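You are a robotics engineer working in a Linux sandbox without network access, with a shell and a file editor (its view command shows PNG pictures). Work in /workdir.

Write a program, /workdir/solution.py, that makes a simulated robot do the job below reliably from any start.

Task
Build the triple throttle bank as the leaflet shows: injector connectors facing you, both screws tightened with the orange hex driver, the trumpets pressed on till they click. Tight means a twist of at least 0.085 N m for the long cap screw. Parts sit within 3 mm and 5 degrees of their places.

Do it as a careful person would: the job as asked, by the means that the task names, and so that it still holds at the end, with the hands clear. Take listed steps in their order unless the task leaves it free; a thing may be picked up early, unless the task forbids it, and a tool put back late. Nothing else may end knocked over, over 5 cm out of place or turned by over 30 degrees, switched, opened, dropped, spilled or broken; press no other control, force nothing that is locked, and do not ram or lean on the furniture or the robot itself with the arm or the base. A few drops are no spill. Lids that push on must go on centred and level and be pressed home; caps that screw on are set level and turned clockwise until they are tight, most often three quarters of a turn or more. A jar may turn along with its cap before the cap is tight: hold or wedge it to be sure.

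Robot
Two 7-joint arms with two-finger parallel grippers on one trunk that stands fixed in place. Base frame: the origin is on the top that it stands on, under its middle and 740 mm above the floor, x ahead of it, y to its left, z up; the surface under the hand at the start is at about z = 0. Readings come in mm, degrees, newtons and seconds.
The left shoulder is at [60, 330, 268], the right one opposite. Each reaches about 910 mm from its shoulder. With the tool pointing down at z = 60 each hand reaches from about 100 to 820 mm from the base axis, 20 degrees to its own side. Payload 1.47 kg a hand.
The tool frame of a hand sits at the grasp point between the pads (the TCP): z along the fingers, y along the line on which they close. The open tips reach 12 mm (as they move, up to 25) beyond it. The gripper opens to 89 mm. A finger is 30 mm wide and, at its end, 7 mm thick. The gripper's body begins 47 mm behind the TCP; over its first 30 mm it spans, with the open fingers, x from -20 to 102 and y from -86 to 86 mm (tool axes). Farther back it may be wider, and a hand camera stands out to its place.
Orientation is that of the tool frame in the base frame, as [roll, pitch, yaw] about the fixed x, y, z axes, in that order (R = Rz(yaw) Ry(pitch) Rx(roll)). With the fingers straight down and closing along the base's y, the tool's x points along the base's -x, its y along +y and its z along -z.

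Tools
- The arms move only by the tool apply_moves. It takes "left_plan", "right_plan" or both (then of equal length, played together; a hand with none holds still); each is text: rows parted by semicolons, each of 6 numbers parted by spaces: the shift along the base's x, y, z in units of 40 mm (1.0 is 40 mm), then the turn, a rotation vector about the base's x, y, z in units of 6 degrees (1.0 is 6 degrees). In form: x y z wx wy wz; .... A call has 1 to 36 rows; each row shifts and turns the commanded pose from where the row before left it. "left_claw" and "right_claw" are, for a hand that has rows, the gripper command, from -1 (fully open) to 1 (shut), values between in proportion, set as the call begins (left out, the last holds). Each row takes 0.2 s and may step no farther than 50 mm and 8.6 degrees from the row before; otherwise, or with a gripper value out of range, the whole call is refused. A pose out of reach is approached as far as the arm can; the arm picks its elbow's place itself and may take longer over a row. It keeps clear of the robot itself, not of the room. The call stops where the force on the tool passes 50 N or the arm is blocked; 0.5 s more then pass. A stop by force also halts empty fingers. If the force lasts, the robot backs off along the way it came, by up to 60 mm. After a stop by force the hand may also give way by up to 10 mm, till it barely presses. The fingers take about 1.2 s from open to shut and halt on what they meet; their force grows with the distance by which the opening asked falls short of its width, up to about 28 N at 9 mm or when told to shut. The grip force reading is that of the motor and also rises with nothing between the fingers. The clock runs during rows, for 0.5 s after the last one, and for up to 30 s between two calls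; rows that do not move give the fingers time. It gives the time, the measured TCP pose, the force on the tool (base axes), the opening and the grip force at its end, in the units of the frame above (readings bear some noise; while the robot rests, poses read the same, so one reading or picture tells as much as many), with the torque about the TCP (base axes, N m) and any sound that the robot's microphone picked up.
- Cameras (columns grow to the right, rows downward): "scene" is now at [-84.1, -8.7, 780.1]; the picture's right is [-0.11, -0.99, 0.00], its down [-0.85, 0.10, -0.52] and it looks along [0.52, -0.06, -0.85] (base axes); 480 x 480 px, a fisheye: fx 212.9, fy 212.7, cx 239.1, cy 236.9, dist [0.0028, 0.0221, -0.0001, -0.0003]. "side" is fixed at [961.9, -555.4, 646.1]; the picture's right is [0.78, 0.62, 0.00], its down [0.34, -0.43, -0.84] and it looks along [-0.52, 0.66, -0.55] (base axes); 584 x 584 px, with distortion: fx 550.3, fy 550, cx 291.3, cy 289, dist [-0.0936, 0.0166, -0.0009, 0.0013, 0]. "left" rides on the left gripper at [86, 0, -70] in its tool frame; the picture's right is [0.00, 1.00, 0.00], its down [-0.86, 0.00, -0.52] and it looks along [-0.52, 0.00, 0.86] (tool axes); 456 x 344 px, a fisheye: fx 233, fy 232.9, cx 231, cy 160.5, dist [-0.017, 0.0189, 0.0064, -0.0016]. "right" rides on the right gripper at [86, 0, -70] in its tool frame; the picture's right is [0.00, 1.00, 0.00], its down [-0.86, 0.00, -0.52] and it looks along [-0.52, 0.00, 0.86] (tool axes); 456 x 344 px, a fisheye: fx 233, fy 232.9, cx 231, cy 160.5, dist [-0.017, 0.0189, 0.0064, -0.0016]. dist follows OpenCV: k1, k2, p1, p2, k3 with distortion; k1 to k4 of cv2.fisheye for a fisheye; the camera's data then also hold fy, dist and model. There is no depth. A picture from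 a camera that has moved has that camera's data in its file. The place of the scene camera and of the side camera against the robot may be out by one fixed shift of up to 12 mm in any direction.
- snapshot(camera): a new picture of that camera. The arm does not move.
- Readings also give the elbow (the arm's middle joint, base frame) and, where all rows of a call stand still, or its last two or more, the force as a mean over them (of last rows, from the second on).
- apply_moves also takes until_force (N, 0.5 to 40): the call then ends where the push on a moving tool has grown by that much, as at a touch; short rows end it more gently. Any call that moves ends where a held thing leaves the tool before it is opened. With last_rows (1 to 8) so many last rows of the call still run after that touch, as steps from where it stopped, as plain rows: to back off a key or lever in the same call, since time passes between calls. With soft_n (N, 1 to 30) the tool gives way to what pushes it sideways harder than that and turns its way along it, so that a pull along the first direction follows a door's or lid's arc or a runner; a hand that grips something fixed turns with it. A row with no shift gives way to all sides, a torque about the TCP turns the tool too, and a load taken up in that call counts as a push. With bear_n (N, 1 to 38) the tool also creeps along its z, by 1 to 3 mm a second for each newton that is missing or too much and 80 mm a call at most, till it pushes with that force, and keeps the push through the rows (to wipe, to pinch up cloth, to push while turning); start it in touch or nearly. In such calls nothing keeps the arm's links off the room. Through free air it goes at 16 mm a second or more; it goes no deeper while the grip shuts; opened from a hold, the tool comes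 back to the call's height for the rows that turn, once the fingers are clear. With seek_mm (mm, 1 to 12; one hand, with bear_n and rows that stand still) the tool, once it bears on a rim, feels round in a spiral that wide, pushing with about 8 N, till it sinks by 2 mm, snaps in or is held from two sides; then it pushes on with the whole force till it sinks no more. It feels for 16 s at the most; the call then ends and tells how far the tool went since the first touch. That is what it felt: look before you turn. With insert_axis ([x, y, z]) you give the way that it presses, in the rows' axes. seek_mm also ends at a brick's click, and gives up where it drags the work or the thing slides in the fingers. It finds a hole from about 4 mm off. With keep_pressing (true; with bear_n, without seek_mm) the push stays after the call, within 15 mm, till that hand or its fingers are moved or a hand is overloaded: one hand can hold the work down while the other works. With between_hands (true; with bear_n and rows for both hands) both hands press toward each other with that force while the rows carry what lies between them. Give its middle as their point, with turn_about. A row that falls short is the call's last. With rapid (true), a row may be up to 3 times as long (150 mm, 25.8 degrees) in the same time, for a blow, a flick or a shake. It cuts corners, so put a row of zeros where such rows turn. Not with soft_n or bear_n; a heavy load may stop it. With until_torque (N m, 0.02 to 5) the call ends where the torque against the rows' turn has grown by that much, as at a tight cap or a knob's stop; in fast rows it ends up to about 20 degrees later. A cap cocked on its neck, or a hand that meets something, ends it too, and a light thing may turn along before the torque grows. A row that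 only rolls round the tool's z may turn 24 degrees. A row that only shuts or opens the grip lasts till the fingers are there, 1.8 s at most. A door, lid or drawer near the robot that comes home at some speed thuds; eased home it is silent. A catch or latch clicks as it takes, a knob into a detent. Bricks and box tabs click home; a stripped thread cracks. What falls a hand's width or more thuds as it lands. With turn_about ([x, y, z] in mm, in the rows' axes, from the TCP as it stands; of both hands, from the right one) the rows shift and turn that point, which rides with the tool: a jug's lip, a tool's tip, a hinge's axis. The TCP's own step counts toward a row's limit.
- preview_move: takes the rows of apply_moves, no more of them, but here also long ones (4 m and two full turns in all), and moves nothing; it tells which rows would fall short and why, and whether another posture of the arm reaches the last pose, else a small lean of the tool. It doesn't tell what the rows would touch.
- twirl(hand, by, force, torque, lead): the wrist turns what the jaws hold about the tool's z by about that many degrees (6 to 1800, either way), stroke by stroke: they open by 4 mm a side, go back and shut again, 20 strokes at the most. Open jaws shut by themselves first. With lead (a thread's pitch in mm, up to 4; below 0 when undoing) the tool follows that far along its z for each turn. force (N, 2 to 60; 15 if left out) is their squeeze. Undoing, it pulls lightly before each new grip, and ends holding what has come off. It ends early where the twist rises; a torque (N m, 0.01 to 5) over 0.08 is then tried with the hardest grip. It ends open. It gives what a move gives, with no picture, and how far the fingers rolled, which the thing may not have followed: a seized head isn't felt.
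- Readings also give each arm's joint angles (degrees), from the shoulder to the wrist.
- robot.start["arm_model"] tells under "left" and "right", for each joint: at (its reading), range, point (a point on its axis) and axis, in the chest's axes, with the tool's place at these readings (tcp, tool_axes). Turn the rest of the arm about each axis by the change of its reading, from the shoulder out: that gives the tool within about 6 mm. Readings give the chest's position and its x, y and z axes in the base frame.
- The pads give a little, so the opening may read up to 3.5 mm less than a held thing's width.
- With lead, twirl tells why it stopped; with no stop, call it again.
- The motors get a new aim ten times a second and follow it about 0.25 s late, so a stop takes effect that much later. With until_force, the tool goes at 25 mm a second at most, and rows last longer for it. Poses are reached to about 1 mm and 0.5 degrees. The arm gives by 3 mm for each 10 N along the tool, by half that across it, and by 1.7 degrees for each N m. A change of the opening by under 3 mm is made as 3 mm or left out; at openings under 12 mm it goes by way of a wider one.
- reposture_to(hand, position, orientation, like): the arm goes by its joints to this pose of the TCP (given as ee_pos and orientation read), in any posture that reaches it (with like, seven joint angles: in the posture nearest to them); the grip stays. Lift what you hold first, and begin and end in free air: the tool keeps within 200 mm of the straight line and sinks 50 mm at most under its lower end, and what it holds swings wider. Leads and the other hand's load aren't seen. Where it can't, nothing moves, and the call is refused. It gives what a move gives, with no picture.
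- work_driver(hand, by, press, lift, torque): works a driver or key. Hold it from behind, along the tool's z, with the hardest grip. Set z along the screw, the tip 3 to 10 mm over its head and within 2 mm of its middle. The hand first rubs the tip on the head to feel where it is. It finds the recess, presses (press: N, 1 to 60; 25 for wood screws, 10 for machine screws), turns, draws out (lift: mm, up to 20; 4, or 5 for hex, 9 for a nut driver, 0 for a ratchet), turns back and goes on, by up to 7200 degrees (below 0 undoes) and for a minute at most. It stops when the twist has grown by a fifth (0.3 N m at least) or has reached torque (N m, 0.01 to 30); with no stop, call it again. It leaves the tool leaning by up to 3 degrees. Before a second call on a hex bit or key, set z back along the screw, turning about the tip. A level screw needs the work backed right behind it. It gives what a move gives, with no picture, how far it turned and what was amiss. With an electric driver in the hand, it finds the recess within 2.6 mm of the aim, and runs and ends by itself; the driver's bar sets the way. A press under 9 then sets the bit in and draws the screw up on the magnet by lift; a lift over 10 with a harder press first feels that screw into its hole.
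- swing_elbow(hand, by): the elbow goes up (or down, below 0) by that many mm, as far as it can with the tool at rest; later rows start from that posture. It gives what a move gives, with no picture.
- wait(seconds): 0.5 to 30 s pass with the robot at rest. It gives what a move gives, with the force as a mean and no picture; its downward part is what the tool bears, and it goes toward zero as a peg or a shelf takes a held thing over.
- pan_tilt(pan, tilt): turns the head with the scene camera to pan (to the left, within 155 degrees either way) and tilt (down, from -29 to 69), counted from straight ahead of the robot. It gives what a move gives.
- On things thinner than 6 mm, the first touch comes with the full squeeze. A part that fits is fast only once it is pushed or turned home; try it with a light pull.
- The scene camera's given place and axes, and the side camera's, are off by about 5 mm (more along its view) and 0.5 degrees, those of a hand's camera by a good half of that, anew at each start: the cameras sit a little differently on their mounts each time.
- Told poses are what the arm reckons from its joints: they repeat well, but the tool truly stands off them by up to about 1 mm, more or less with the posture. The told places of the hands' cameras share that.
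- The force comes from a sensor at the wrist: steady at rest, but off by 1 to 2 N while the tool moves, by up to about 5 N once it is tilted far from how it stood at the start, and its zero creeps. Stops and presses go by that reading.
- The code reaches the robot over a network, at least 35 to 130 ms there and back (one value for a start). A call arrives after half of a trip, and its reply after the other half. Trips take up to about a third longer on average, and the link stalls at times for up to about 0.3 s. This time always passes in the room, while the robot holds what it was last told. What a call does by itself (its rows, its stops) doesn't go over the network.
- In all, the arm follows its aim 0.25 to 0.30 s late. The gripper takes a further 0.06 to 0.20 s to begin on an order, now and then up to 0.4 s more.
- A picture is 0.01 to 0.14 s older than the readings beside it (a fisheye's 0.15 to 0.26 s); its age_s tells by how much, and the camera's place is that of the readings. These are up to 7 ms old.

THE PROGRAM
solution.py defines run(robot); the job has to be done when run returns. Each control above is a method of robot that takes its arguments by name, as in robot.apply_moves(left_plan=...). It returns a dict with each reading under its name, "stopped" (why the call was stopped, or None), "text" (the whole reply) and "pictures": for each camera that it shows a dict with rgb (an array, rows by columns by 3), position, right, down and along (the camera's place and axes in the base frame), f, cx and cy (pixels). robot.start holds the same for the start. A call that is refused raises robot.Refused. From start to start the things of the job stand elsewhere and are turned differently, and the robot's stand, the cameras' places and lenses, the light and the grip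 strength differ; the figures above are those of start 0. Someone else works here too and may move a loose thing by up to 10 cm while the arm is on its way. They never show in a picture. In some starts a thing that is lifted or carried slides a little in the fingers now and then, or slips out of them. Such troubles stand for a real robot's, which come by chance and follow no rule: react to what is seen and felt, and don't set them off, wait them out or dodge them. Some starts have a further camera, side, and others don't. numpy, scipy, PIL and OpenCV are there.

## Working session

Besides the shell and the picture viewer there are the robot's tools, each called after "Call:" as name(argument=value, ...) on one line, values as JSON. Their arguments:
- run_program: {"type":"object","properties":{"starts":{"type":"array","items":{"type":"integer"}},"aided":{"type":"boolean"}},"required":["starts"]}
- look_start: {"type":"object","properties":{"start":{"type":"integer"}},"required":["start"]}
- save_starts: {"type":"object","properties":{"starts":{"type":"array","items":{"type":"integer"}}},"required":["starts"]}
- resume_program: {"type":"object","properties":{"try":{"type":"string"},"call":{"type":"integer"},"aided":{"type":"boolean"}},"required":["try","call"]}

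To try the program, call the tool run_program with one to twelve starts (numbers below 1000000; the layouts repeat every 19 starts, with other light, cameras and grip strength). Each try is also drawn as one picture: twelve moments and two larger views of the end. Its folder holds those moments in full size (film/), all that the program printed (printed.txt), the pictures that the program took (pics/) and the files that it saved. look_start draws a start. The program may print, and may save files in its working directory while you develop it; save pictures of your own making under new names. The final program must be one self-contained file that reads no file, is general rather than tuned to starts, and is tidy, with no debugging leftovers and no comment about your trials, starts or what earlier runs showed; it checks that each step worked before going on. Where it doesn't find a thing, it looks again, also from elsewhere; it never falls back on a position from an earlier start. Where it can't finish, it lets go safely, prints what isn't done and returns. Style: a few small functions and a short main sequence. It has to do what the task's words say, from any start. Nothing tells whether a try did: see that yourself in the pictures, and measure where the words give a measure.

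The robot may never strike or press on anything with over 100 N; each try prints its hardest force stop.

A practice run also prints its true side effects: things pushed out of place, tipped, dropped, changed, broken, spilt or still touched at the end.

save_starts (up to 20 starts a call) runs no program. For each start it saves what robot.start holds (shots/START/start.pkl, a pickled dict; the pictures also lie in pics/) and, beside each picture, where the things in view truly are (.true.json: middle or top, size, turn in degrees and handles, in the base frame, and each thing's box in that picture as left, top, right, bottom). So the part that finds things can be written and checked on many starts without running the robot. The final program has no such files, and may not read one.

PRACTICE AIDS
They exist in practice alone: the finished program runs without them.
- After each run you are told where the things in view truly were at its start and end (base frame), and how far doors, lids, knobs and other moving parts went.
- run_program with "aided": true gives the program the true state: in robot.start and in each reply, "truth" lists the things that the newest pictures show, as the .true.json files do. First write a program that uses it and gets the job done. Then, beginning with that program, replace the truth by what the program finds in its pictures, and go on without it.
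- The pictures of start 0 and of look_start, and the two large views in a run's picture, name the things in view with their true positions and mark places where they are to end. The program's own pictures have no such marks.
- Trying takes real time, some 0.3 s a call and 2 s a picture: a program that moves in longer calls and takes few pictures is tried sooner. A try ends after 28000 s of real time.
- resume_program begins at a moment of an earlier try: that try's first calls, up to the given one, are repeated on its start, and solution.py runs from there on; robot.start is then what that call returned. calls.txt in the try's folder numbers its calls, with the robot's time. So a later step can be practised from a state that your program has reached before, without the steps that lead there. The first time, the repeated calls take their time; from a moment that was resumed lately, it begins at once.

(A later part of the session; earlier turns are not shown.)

View /workdir/my/m0.png

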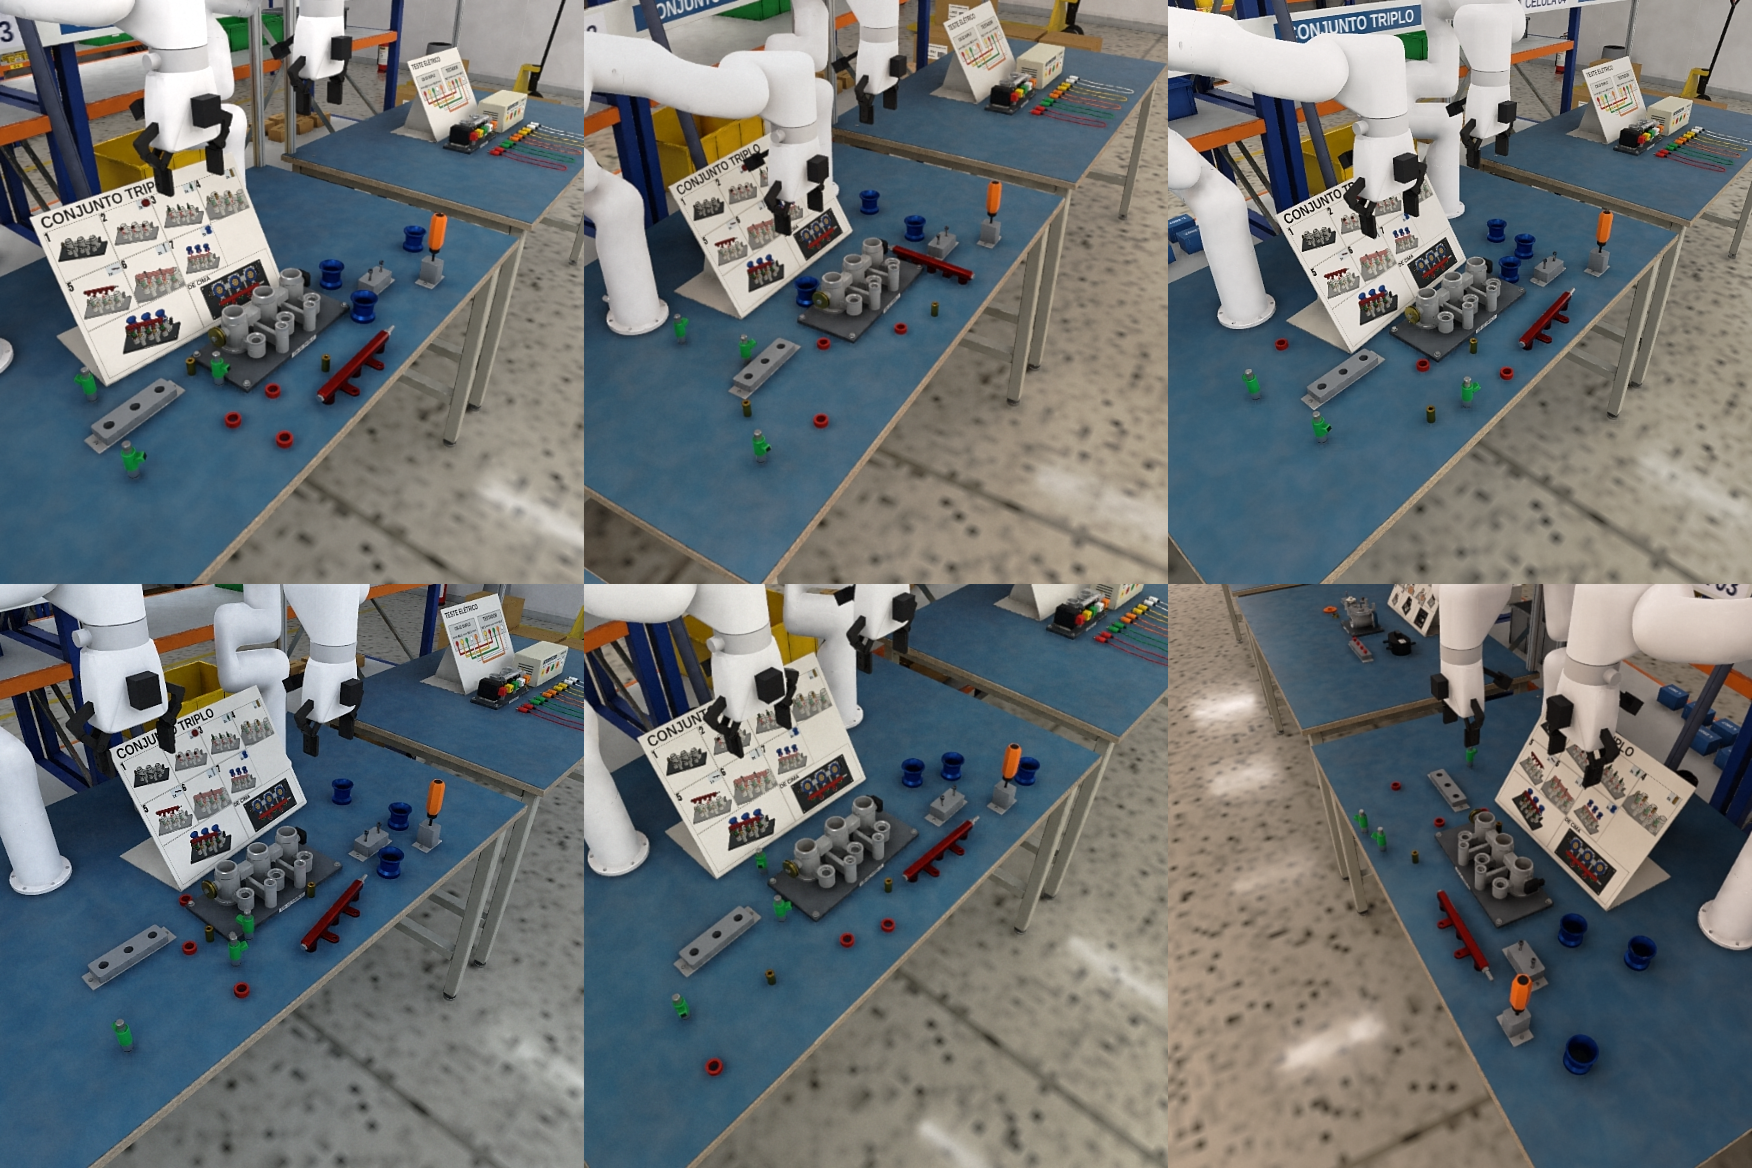

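View /workdir/my/leaf.png

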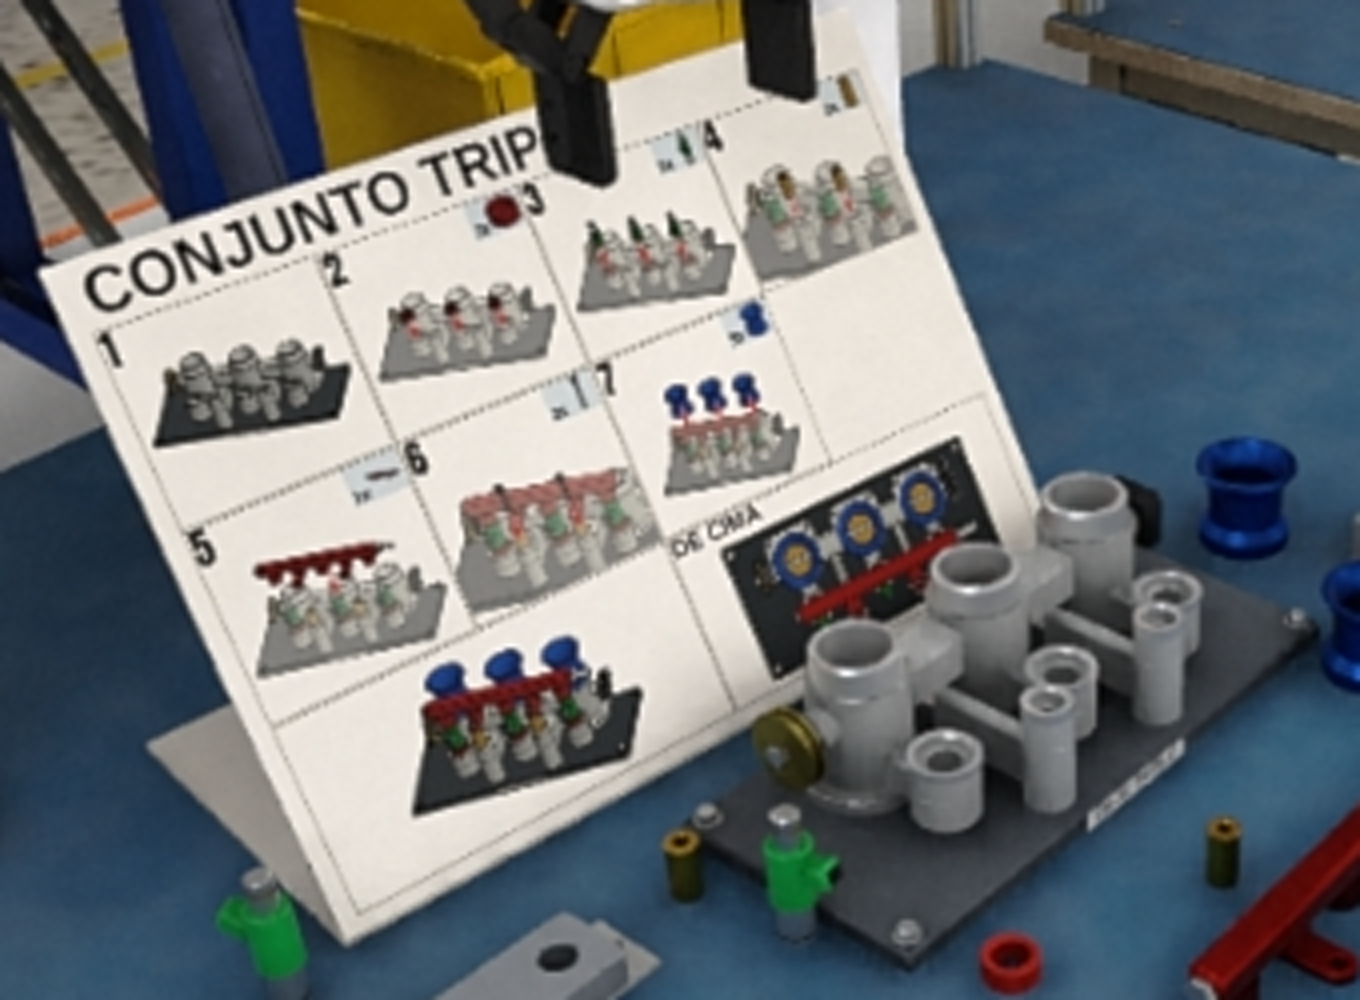

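View /workdir/my/m1.png

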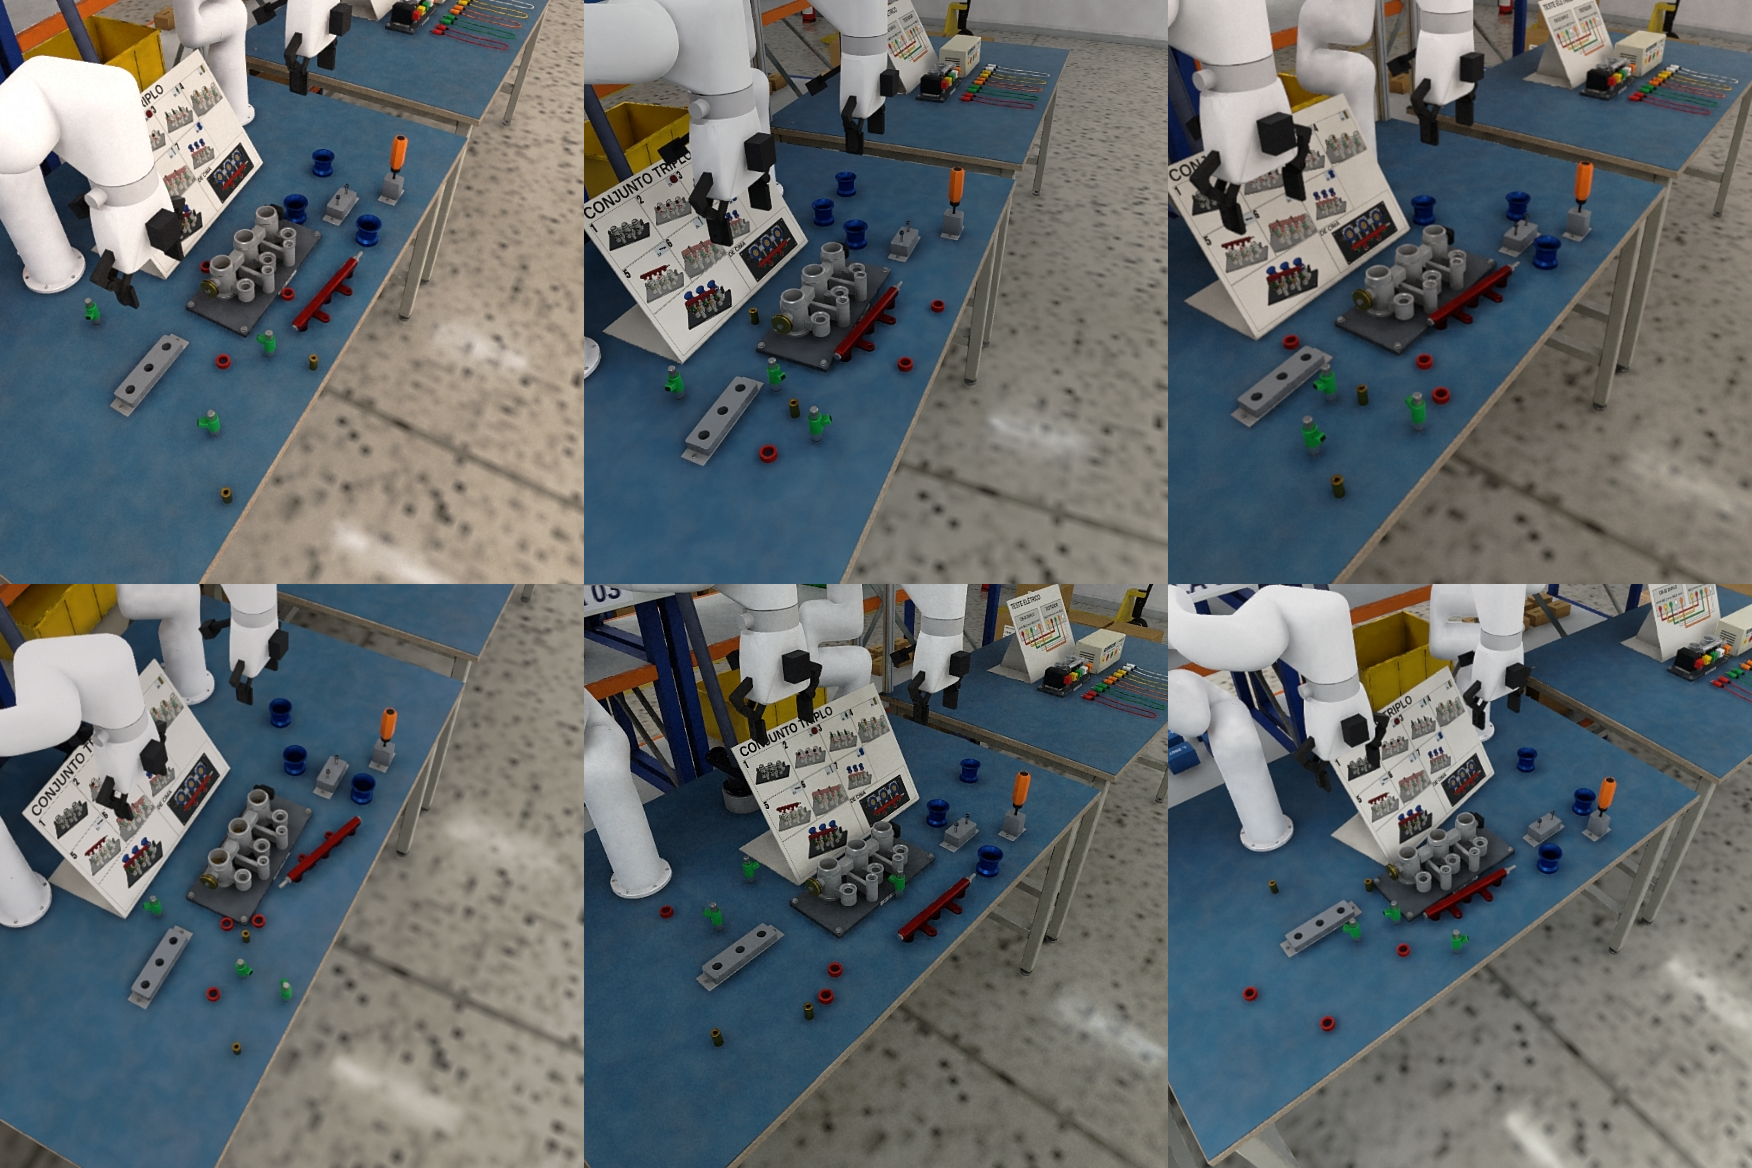

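View /workdir/my/m2.png

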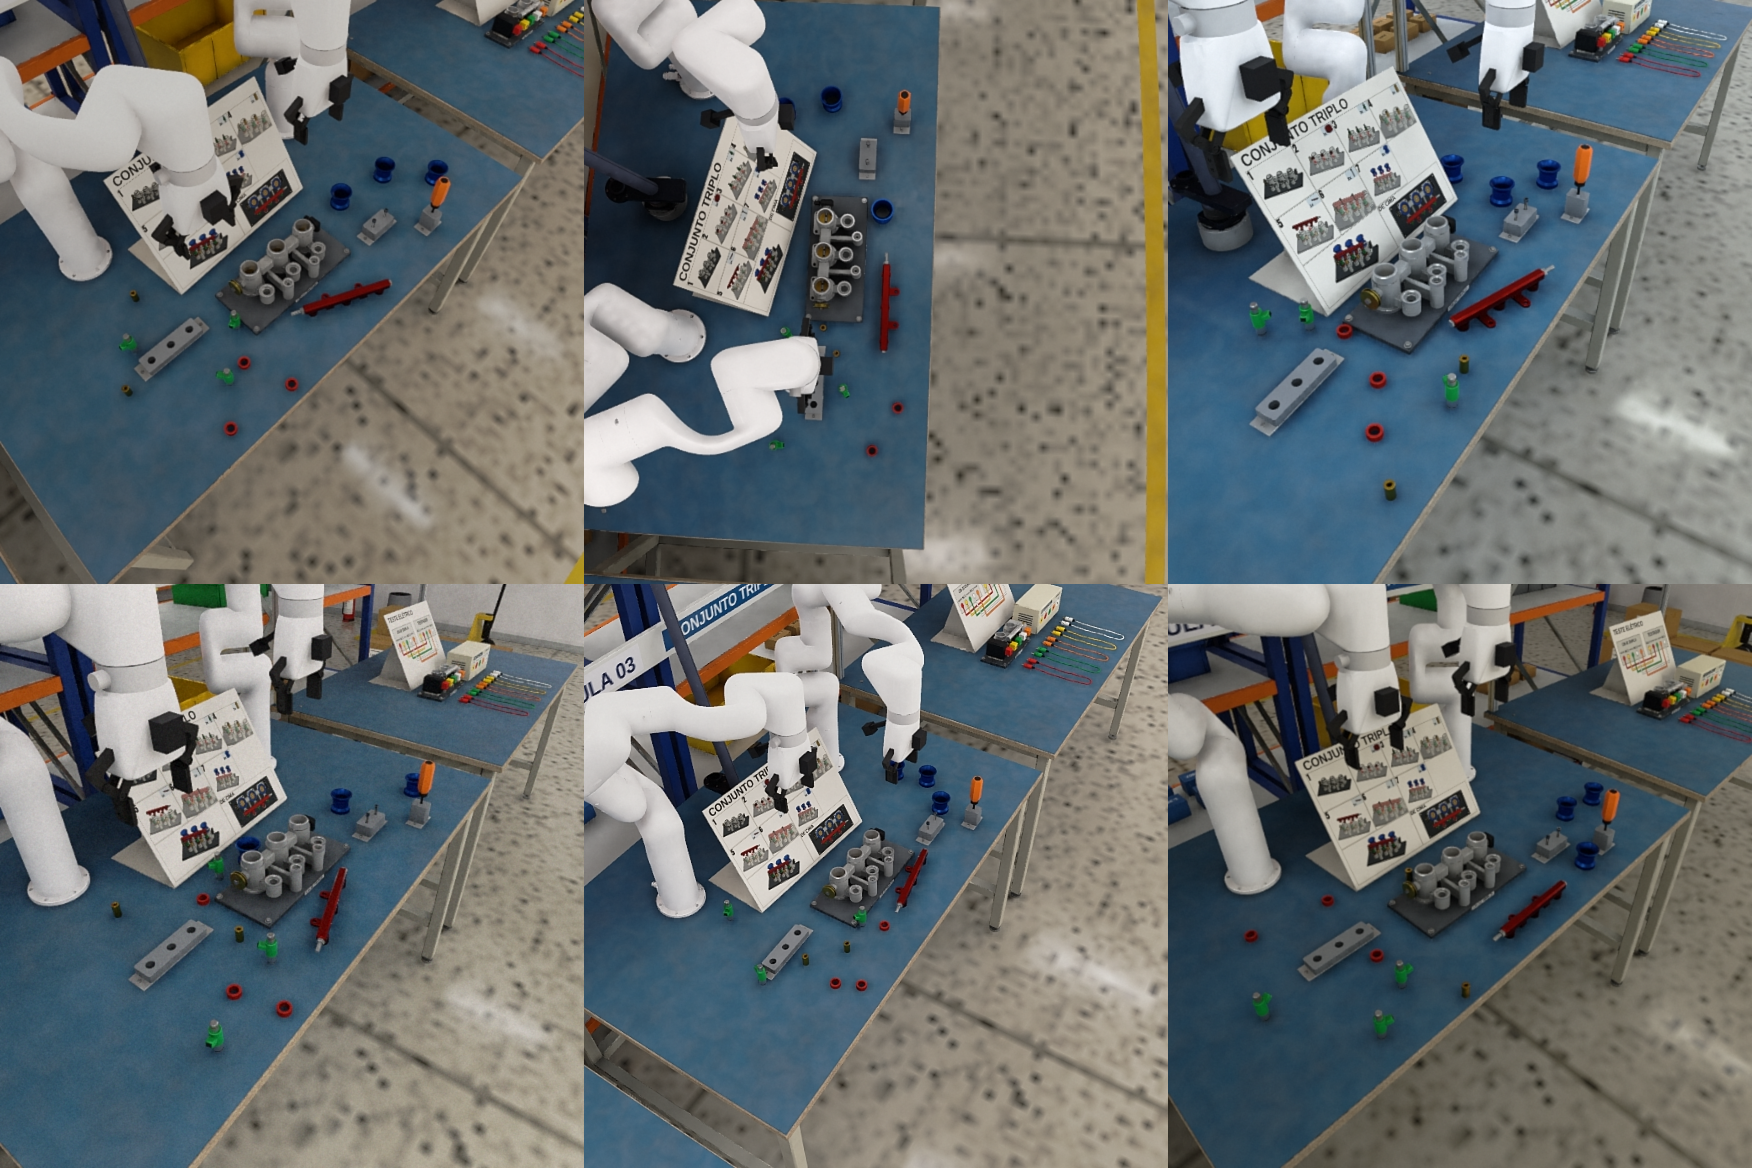

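```bash
mkdir -p /workdir/dev; cd /workdir; cat > dev/xlib.py <<'E'
import numpy as np, pickle, os, time
from scipy.spatial.transform import Rotation as Rot
def R_of(o): return Rot.from_euler('xyz',o,degrees=True).as_matrix()
def down(yaw): return R_of([180,0,yaw])
class X:
    def __init__(s,robot):
        s.r=robot; s.last=robot.start; s.n=0; s.log=[]
    def pos(s,h): return np.array(s.last[h+'_ee_pos'],float)
    def R(s,h): return R_of(s.last[h+'_orientation'])
    def call(s,name,**k):
        t=time.time()
        r=getattr(s.r,name)(**k); 
        if 'clock' in r: s.last=r
        s.dt=time.time()-t
        return r
    def rows(s,h,p,R=None,step=40,astep=8,turn=None,n=None):
        d=np.array(p,float)-s.pos(h)
        w=np.zeros(3) if R is None else Rot.from_matrix(R@s.R(h).T).as_rotvec(degrees=True)
        if turn is not None: w=np.array([0,0,turn],float)
        n=n or max(1,int(np.ceil(max(np.linalg.norm(d)/step,np.linalg.norm(w)/astep))))
        return [np.r_[d/n/40,w/n/6]]*n
    def go(s,h,p,R=None,claw=None,step=40,turn=None,hold=0,**k):
        rows=s.rows(h,p,R,step,turn=turn)+[np.zeros(6)]*hold
        while rows:
            a={h+'_plan':'; '.join(' '.join('%.5f'%v for v in r) for r in rows[:36])}
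            if claw is not None: a[h+'_claw']=claw
            r=s.call('apply_moves',**a,**k); rows=rows[36:]
            if r['stopped']: print('STOP',r['stopped']); break
        return r
    def snap(s,cam,tag):
        r=s.call('snapshot',camera=cam)
        d=dict(r['pictures'][cam]); d['tag']=tag; d['cam']=cam
        for h in('left','right'):
            d[h+'_pos']=s.pos(h); d[h+'_R']=s.R(h); d[h+'_w']=s.last[h+'_width']; d[h+'_q']=s.last[h+'_joint angles']
        d['truth']=r.get('truth')
        s.log.append(d); return d
    def save(s,name): pickle.dump(s.log,open(name,'wb'))
E
cat > solution.py <<'E'
import sys; sys.path.insert(0,'/workdir/dev')
from xlib import *
def run(robot):
    x=X(robot); print(os.getcwd()); print(robot.start.keys()); print(robot.start.get('truth'))
    h='right'
    r=x.go(h,[450,-50,330],down(180)); print(x.dt); print(r['text']); print(r.keys(), list(r['pictures']))
    r=x.go(h,[450,-50,330],turn=-180); print(x.dt); print(r['text'])
    r=x.call('snapshot',camera='right'); print(x.dt); print(r.keys()); print(r['text'])
    for y in (-120,0,120):
        for (xx,z) in ((300,230),(350,160)):
            if y==120 and xx==300: x.go('left',[400,480,380])
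            r=x.go(h,[xx,y,z],down(0)); print(x.dt,x.pos(h),x.last[h+'_orientation'],x.last[h+'_joint angles'])
            x.snap(h,f'leaf{y}_{xx}')
    x.go(h,[420,60,220],down(0))
    for y in (-20,70,150):
        x.go(h,[420,y,150],down(0)); x.snap(h,f'body0_{y}')
    x.go(h,[430,70,220],down(0))
    for yaw in (60,120,180):
        x.go(h,[450,70,220],down(yaw)); x.go(h,[450,70,140],down(yaw)); x.snap(h,f'body{yaw}')
        x.snap('side',f'side{yaw}')
    x.go(h,[450,70,220],down(180))
    x.save('log.pkl')
E
```

```text
(no output)
```

Call:
run_program(starts=[0], aided=true)

```text
start 0: the program ran to its end; ended at 41 s after 37 calls; force stops 0; side effects: none; picture: runs/002_start0/film.png
truly, at the start (base frame, mm): seat seal middle [520.0, -141.0, 6.0], turned 170.0 degrees; rail injector middle [486.0, -298.0, 34.0], turned 125.0 degrees; seat seal middle [526.0, -53.0, 6.0], turned -125.0 degrees; rail injector middle [448.0, -90.0, 34.0], turned 101.0 degrees; seat seal middle [607.0, -121.0, 6.0], turned 161.0 degrees; rail injector middle [300.0, -252.0, 34.0], turned -69.0 degrees; rail spacer middle [560.0, 48.0, 15.0], turned -28.0 degrees; rail spacer middle [385.0, -102.0, 15.0], turned -65.0 degrees; fuel rail middle [617.0, 83.0, 16.0], turned 91.0 degrees; long cap screw middle [490.0, 303.0, 30.0], turned 90.0 degrees; long cap screw middle [490.0, 347.0, 30.0], turned 90.0 degrees; intake trumpet middle [409.0, 280.0, 23.0], turned 95.0 degrees; intake trumpet middle [471.0, 534.0, 23.0], turned 142.0 degrees; intake trumpet middle [527.0, 221.0, 23.0], turned -44.0 degrees; triple bank leaflet middle [227.0, 3.0, 133.0], turned 83.0 degrees; large hex driver middle [570.0, 425.0, 80.0], turned 90.0 degrees
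truly, at the end (base frame, mm): seat seal middle [520.0, -141.0, 6.0], turned 170.0 degrees; rail injector middle [486.0, -298.0, 34.0], turned 125.0 degrees; seat seal middle [526.0, -53.0, 6.0], turned -125.0 degrees; rail injector middle [448.0, -90.0, 34.0], turned 101.0 degrees; seat seal middle [607.0, -121.0, 6.0], turned 161.0 degrees; rail injector middle [300.0, -252.0, 34.0], turned -69.0 degrees; rail spacer middle [560.0, 48.0, 15.0], turned -28.0 degrees; rail spacer middle [385.0, -102.0, 15.0], turned -65.0 degrees; fuel rail middle [617.0, 83.0, 16.0], turned 91.0 degrees; long cap screw middle [490.0, 303.0, 30.0], turned 90.0 degrees; long cap screw middle [490.0, 347.0, 30.0], turned 90.0 degrees; intake trumpet middle [409.0, 280.0, 23.0], turned 95.0 degrees; intake trumpet middle [471.0, 534.0, 23.0], turned 142.0 degrees; intake trumpet middle [527.0, 221.0, 23.0], turned -44.0 degrees; triple bank leaflet middle [227.0, 3.0, 133.0], turned 83.0 degrees; large hex driver middle [570.0, 425.0, 80.0], turned 90.0 degrees
-10.7, 91.6, -159.5]
left_elbow: [-31.1, 419.0, 537.1]
right_ee_pos: [450.1, -49.8, 330.1]
right_orientation: [-179.9, -0.1, 180.0]
right_contact_force: [-0.2, 0.5, 1.0]
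right_wrist_torque: [-0.09, -0.04, 0.0]
right_width: 88.7
right_grip_force: 0.0
right_joint angles: [34.5, 0.4, 1.2, 99.7, 0.0, 80.1, -144.3]
right_elbow: [104.1, -297.9, 561.0]
right joints allow a turn about the tool's z of: [310.0, -30.0]
chest position: [0.1, -0.0, 268.1]
chest axes: [[1.0, 0.0, 0.0], [0.0, 1.0, 0.0], [0.0, 0.0, 1.0]]
head pan, tilt: [-6.6, 58.5]
dict_keys(['stopped', 'text', 'clock', 'left_ee_pos', 'left_orientation', 'left_contact_force', 'left_wrist_torque', 'left_width', 'left_grip_force', 'left_joint angles', 'left_elbow', 'right_ee_pos', 'right_orientation', 'right_contact_force', 'right_wrist_torque', 'right_width', 'right_grip_force', 'right_joint angles', 'right_elbow', "right joints allow a turn about the tool's z of", 'chest position', 'chest axes', 'head pan, tilt', 'truth', 'pictures']) []
2.0589547157287598
clock: 6.3
left_ee_pos: [363.8, 286.5, 375.9]
left_orientation: [180.0, 0.0, 180.0]
left_contact_force: [0.0, -0.1, 0.1]
left_wrist_torque: [0.01, 0.0, 0.0]
left_width: 88.7
left_grip_force: 0.0
left_joint angles: [36.6, -34.8, -19.0, 121.6, -10.7, 91.6, -159.5]
left_elbow: [-31.1, 419.0, 537.1]
right_ee_pos: [449.8, -49.6, 329.4]
right_orientation: [-180.0, 0.2, -0.2]
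right_contact_force: [-0.2, 0.3, 0.1]
right_wrist_torque: [-0.04, -0.02, 0.01]
right_width: 88.7
right_grip_force: 0.1
right_joint angles: [32.5, 0.3, 3.1, 99.9, 0.2, 80.0, 35.9]
right_elbow: [104.1, -299.0, 560.9]
right joints allow a turn about the tool's z of: [130.0, -210.0]
chest position: [0.1, -0.0, 268.1]
chest axes: [[1.0, 0.0, 0.0], [0.0, 1.0, 0.0], [0.0, 0.0, 1.0]]
head pan, tilt: [-6.6, 58.5]
0.8576798439025879
dict_keys(['stopped', 'text', 'taken', 'truth', 'pictures'])
taken
0.751671314239502 [ 299.3 -120.6  230.4] [-179.9, 0.0, 0.0] [36.6, -30.3, 4.0, 144.6, 2.3, 65.7, 39.1]
0.5225348472595215 [ 350.1 -120.4  159.1] [179.7, 0.1, 0.0] [33.9, -16.1, 2.0, 145.6, 0.5, 50.8, 35.5]
0.8836178779602051 [300.5   0.6 231. ] [-179.7, -0.4, 0.0] [40.0, -12.3, 13.2, 129.2, 3.0, 62.3, 51.4]
0.7952404022216797 [349.9   0.4 159.7] [180.0, 0.1, 0.1] [37.2, -0.7, 11.5, 129.7, 0.3, 51.0, 48.4]
0.6360931396484375 [300.  120.  230.6] [180.0, 0.1, 0.1] [44.5, 8.0, 18.5, 107.3, -2.8, 65.2, 63.9]
0.5563178062438965 [349.8 119.8 159.8] [179.8, 0.1, 0.0] [42.4, 16.9, 16.3, 107.7, -5.6, 56.4, 61.1]
```

```bash
cd /workdir; ls runs/* runs/002_start0/*; cat runs/002_start0/calls.txt | head -20; head -c 2500 runs/002_start0/printed.txt
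```

```text
runs/002_start0/calls.txt
runs/002_start0/film.png
runs/002_start0/log.pkl
runs/002_start0/printed.txt
runs/002_start0/solution.py

runs/002_start0:
calls.txt
film
film.png
log.pkl
pics
printed.txt
solution.py

runs/002_start0/film:
00_0s.png
01_6s.png
02_6s.png
03_12s.png
04_18s.png
05_23s.png
06_23s.png
07_30s.png
08_35s.png
09_41s.png
10_41s.png
11_41s.png

runs/002_start0/pics:
000_left.json
000_left.png
000_right.json
000_right.png
000_scene.json
000_scene.png
000_side.json
000_side.png
004_right.json
004_right.png
006_right.json
006_right.png
008_right.json
008_right.png
011_right.json
011_right.png
013_right.json
013_right.png
017_right.json
017_right.png
019_right.json
019_right.png
022_right.json
022_right.png
025_right.json
025_right.png
027_right.json
027_right.png
032_right.json
032_right.png
033_side.json
033_side.png
037_right.json
037_right.png
038_side.json
038_side.png
041_right.json
041_right.png
042_side.json
042_side.png
1 1.1 s apply_moves
2 6.3 s apply_moves
3 6.5 s snapshot
4 8.3 s apply_moves
5 8.4 s snapshot
6 9.7 s apply_moves
7 9.8 s snapshot
8 12.1 s apply_moves
9 12.2 s snapshot
10 14.3 s apply_moves
11 14.4 s snapshot
12 16.1 s apply_moves
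13 17.6 s apply_moves
14 17.8 s snapshot
15 19.1 s apply_moves
16 19.2 s snapshot
17 20.6 s apply_moves
18 22.1 s apply_moves
19 22.2 s snapshot
20 23.5 s apply_moves
/workdir/runs/002_start0
dict_keys(['stopped', 'text', 'clock', 'left_ee_pos', 'left_orientation', 'left_contact_force', 'left_wrist_torque', 'left_width', 'left_grip_force', 'left_joint angles', 'left_elbow', 'right_ee_pos', 'right_orientation', 'right_contact_force', 'right_wrist_torque', 'right_width', 'right_grip_force', 'right_joint angles', 'right_elbow', 'chest position', 'chest axes', 'head pan, tilt', 'truth', 'pictures', 'arm_model'])
[{'name': 'seat seal', 'centre': [520.0, -141.0, 6.0], 'size': [25.0, 25.0, 12.0], 'yaw': 170.0, 'tilt': 0, 'foot_top_z': [0.0, 12.0]}, {'name': 'rail injector', 'centre': [486.0, -298.0, 34.0], 'size': [20.0, 34.0, 68.0], 'yaw': 125.0, 'tilt': 0, 'foot_top_z': [0.0, 68.0]}, {'name': 'seat seal', 'centre': [526.0, -53.0, 6.0], 'size': [25.0, 25.0, 12.0], 'yaw': -125.0, 'tilt': 0, 'foot_top_z': [0.0, 12.0]}, {'name': 'rail injector', 'centre': [448.0, -90.0, 34.0], 'size': [20.0, 34.0, 68.0], 'yaw': 101.0, 'tilt': 0, 'foot_top_z': [0.0, 68.0]}, {'name': 'seat seal', 'centre': [607.0, -121.0, 6.0], 'size': [25.0, 25.0, 12.0], 'yaw': 161.0, 'tilt': 0, 'foot_top_z': [0.0, 12.0]}, {'name': 'rail injector', 'centre': [300.0, -252.0, 34.0], 'size': [20.0, 34.0, 68.0], 'yaw': -69.0, 'tilt': 0, 'foot_top_z': [0.0, 68.0]}, {'name': 'rail spacer', 'centre': [560.0, 48.0, 15.0], 'size': [15.0, 14.0, 30.0], 'yaw': -28.0, 'tilt': 0, 'foot_top_z': [0.0, 30.0]}, {'name': 'rail spacer', 'centre': [385.0, -102.0, 15.0], 'size': [15.0, 14.0, 30.0], 'yaw': -65.0, 'tilt': 0, 'foot_top_z': [0.0, 30.0]}, {'name': 'fuel rail', 'centre': [617.0, 83.0, 16.0], 'size': [236.0, 44.0, 32.0], 'yaw':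 91.0, 'tilt': 0, 'foot_top_z': [0.0, 32.0]}, {'name': 'long cap screw', 'centre': [490.0, 303.0, 30.0], 'size': [10.0, 10.0, 51.0], 'yaw': 90.0, 'tilt': 0, 'foot_top_z': [4.0, 55.0]}, {'name': 'long cap screw', 'centre': [490.0, 347.0, 30.0], 'size': [10.0, 10.0, 51.0], 'yaw': 90.0, 'tilt': 0, 'foot_top_z': [4.0, 55.0]}, {'name': 'intake trumpet', 'centre': [409.0, 280.0, 23.0], 'size': [54.0, 54.0, 46.0], 'yaw': 95.0, 'tilt': 0, 'foot_top_z': [0.0, 46.0]}, {'name': 'intake trumpet', 'centre': [471.0, 534.0, 23.0], 'size': [54.0, 54.0, 46.0], 'yaw': 142.0, 'tilt': 0, 'foot_top_z': [0.0, 46.0]}, {'name': 'intake trumpet', 'centre': [527.0, 221.0, 23.0], 'size': [54.0, 54.0, 46.0], 'yaw': -44.0, 'tilt': 0, 'foot_top_z': [0.0, 46.0]}, {'name': 'triple bank leaflet', 'centre': [227.0, 3.0, 133.0], 'size': [420.0, 193.0, 265.0], 'yaw': 83.0, 'tilt': 0, 'fo
```

```bash
cd /workdir; cat > dev/mont.py <<'E'
import cv2, numpy as np, sys
def mont(ims,out,cols=2,scale=1.0,labels=None,rgb=False):
    o=[]
    for k,i in enumerate(ims):
        if isinstance(i,str): i=cv2.imread(i)
        elif rgb: i=i[...,::-1]
        i=cv2.resize(np.ascontiguousarray(i),None,fx=scale,fy=scale,interpolation=cv2.INTER_CUBIC if scale>1 else cv2.INTER_AREA)
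        if labels: cv2.putText(i,str(labels[k]),(4,14),cv2.FONT_HERSHEY_SIMPLEX,0.45,(0,255,255),1,cv2.LINE_AA)
        o.append(i)
    H=max(i.shape[0] for i in o); W=max(i.shape[1] for i in o)
    o=[np.pad(i,((0,H-i.shape[0]),(0,W-i.shape[1]),(0,0))) for i in o]
    while len(o)%cols: o.append(np.zeros_like(o[0]))
    cv2.imwrite(out,np.vstack([np.hstack(o[k:k+cols]) for k in range(0,len(o),cols)]))
if __name__=='__main__':
    mont(sys.argv[4:],sys.argv[1],int(sys.argv[2]),float(sys.argv[3]),[a.split('/')[-1] for a in sys.argv[4:]])
E
P=runs/002_start0/pics; python3 dev/mont.py my/a.png 2 2 $P/006_right.png $P/008_right.png $P/011_right.png $P/013_right.png; python3 dev/mont.py my/b.png 2 2 $P/019_right.png $P/025_right.png $P/032_right.png $P/041_right.png
```

```text
(no output)
```

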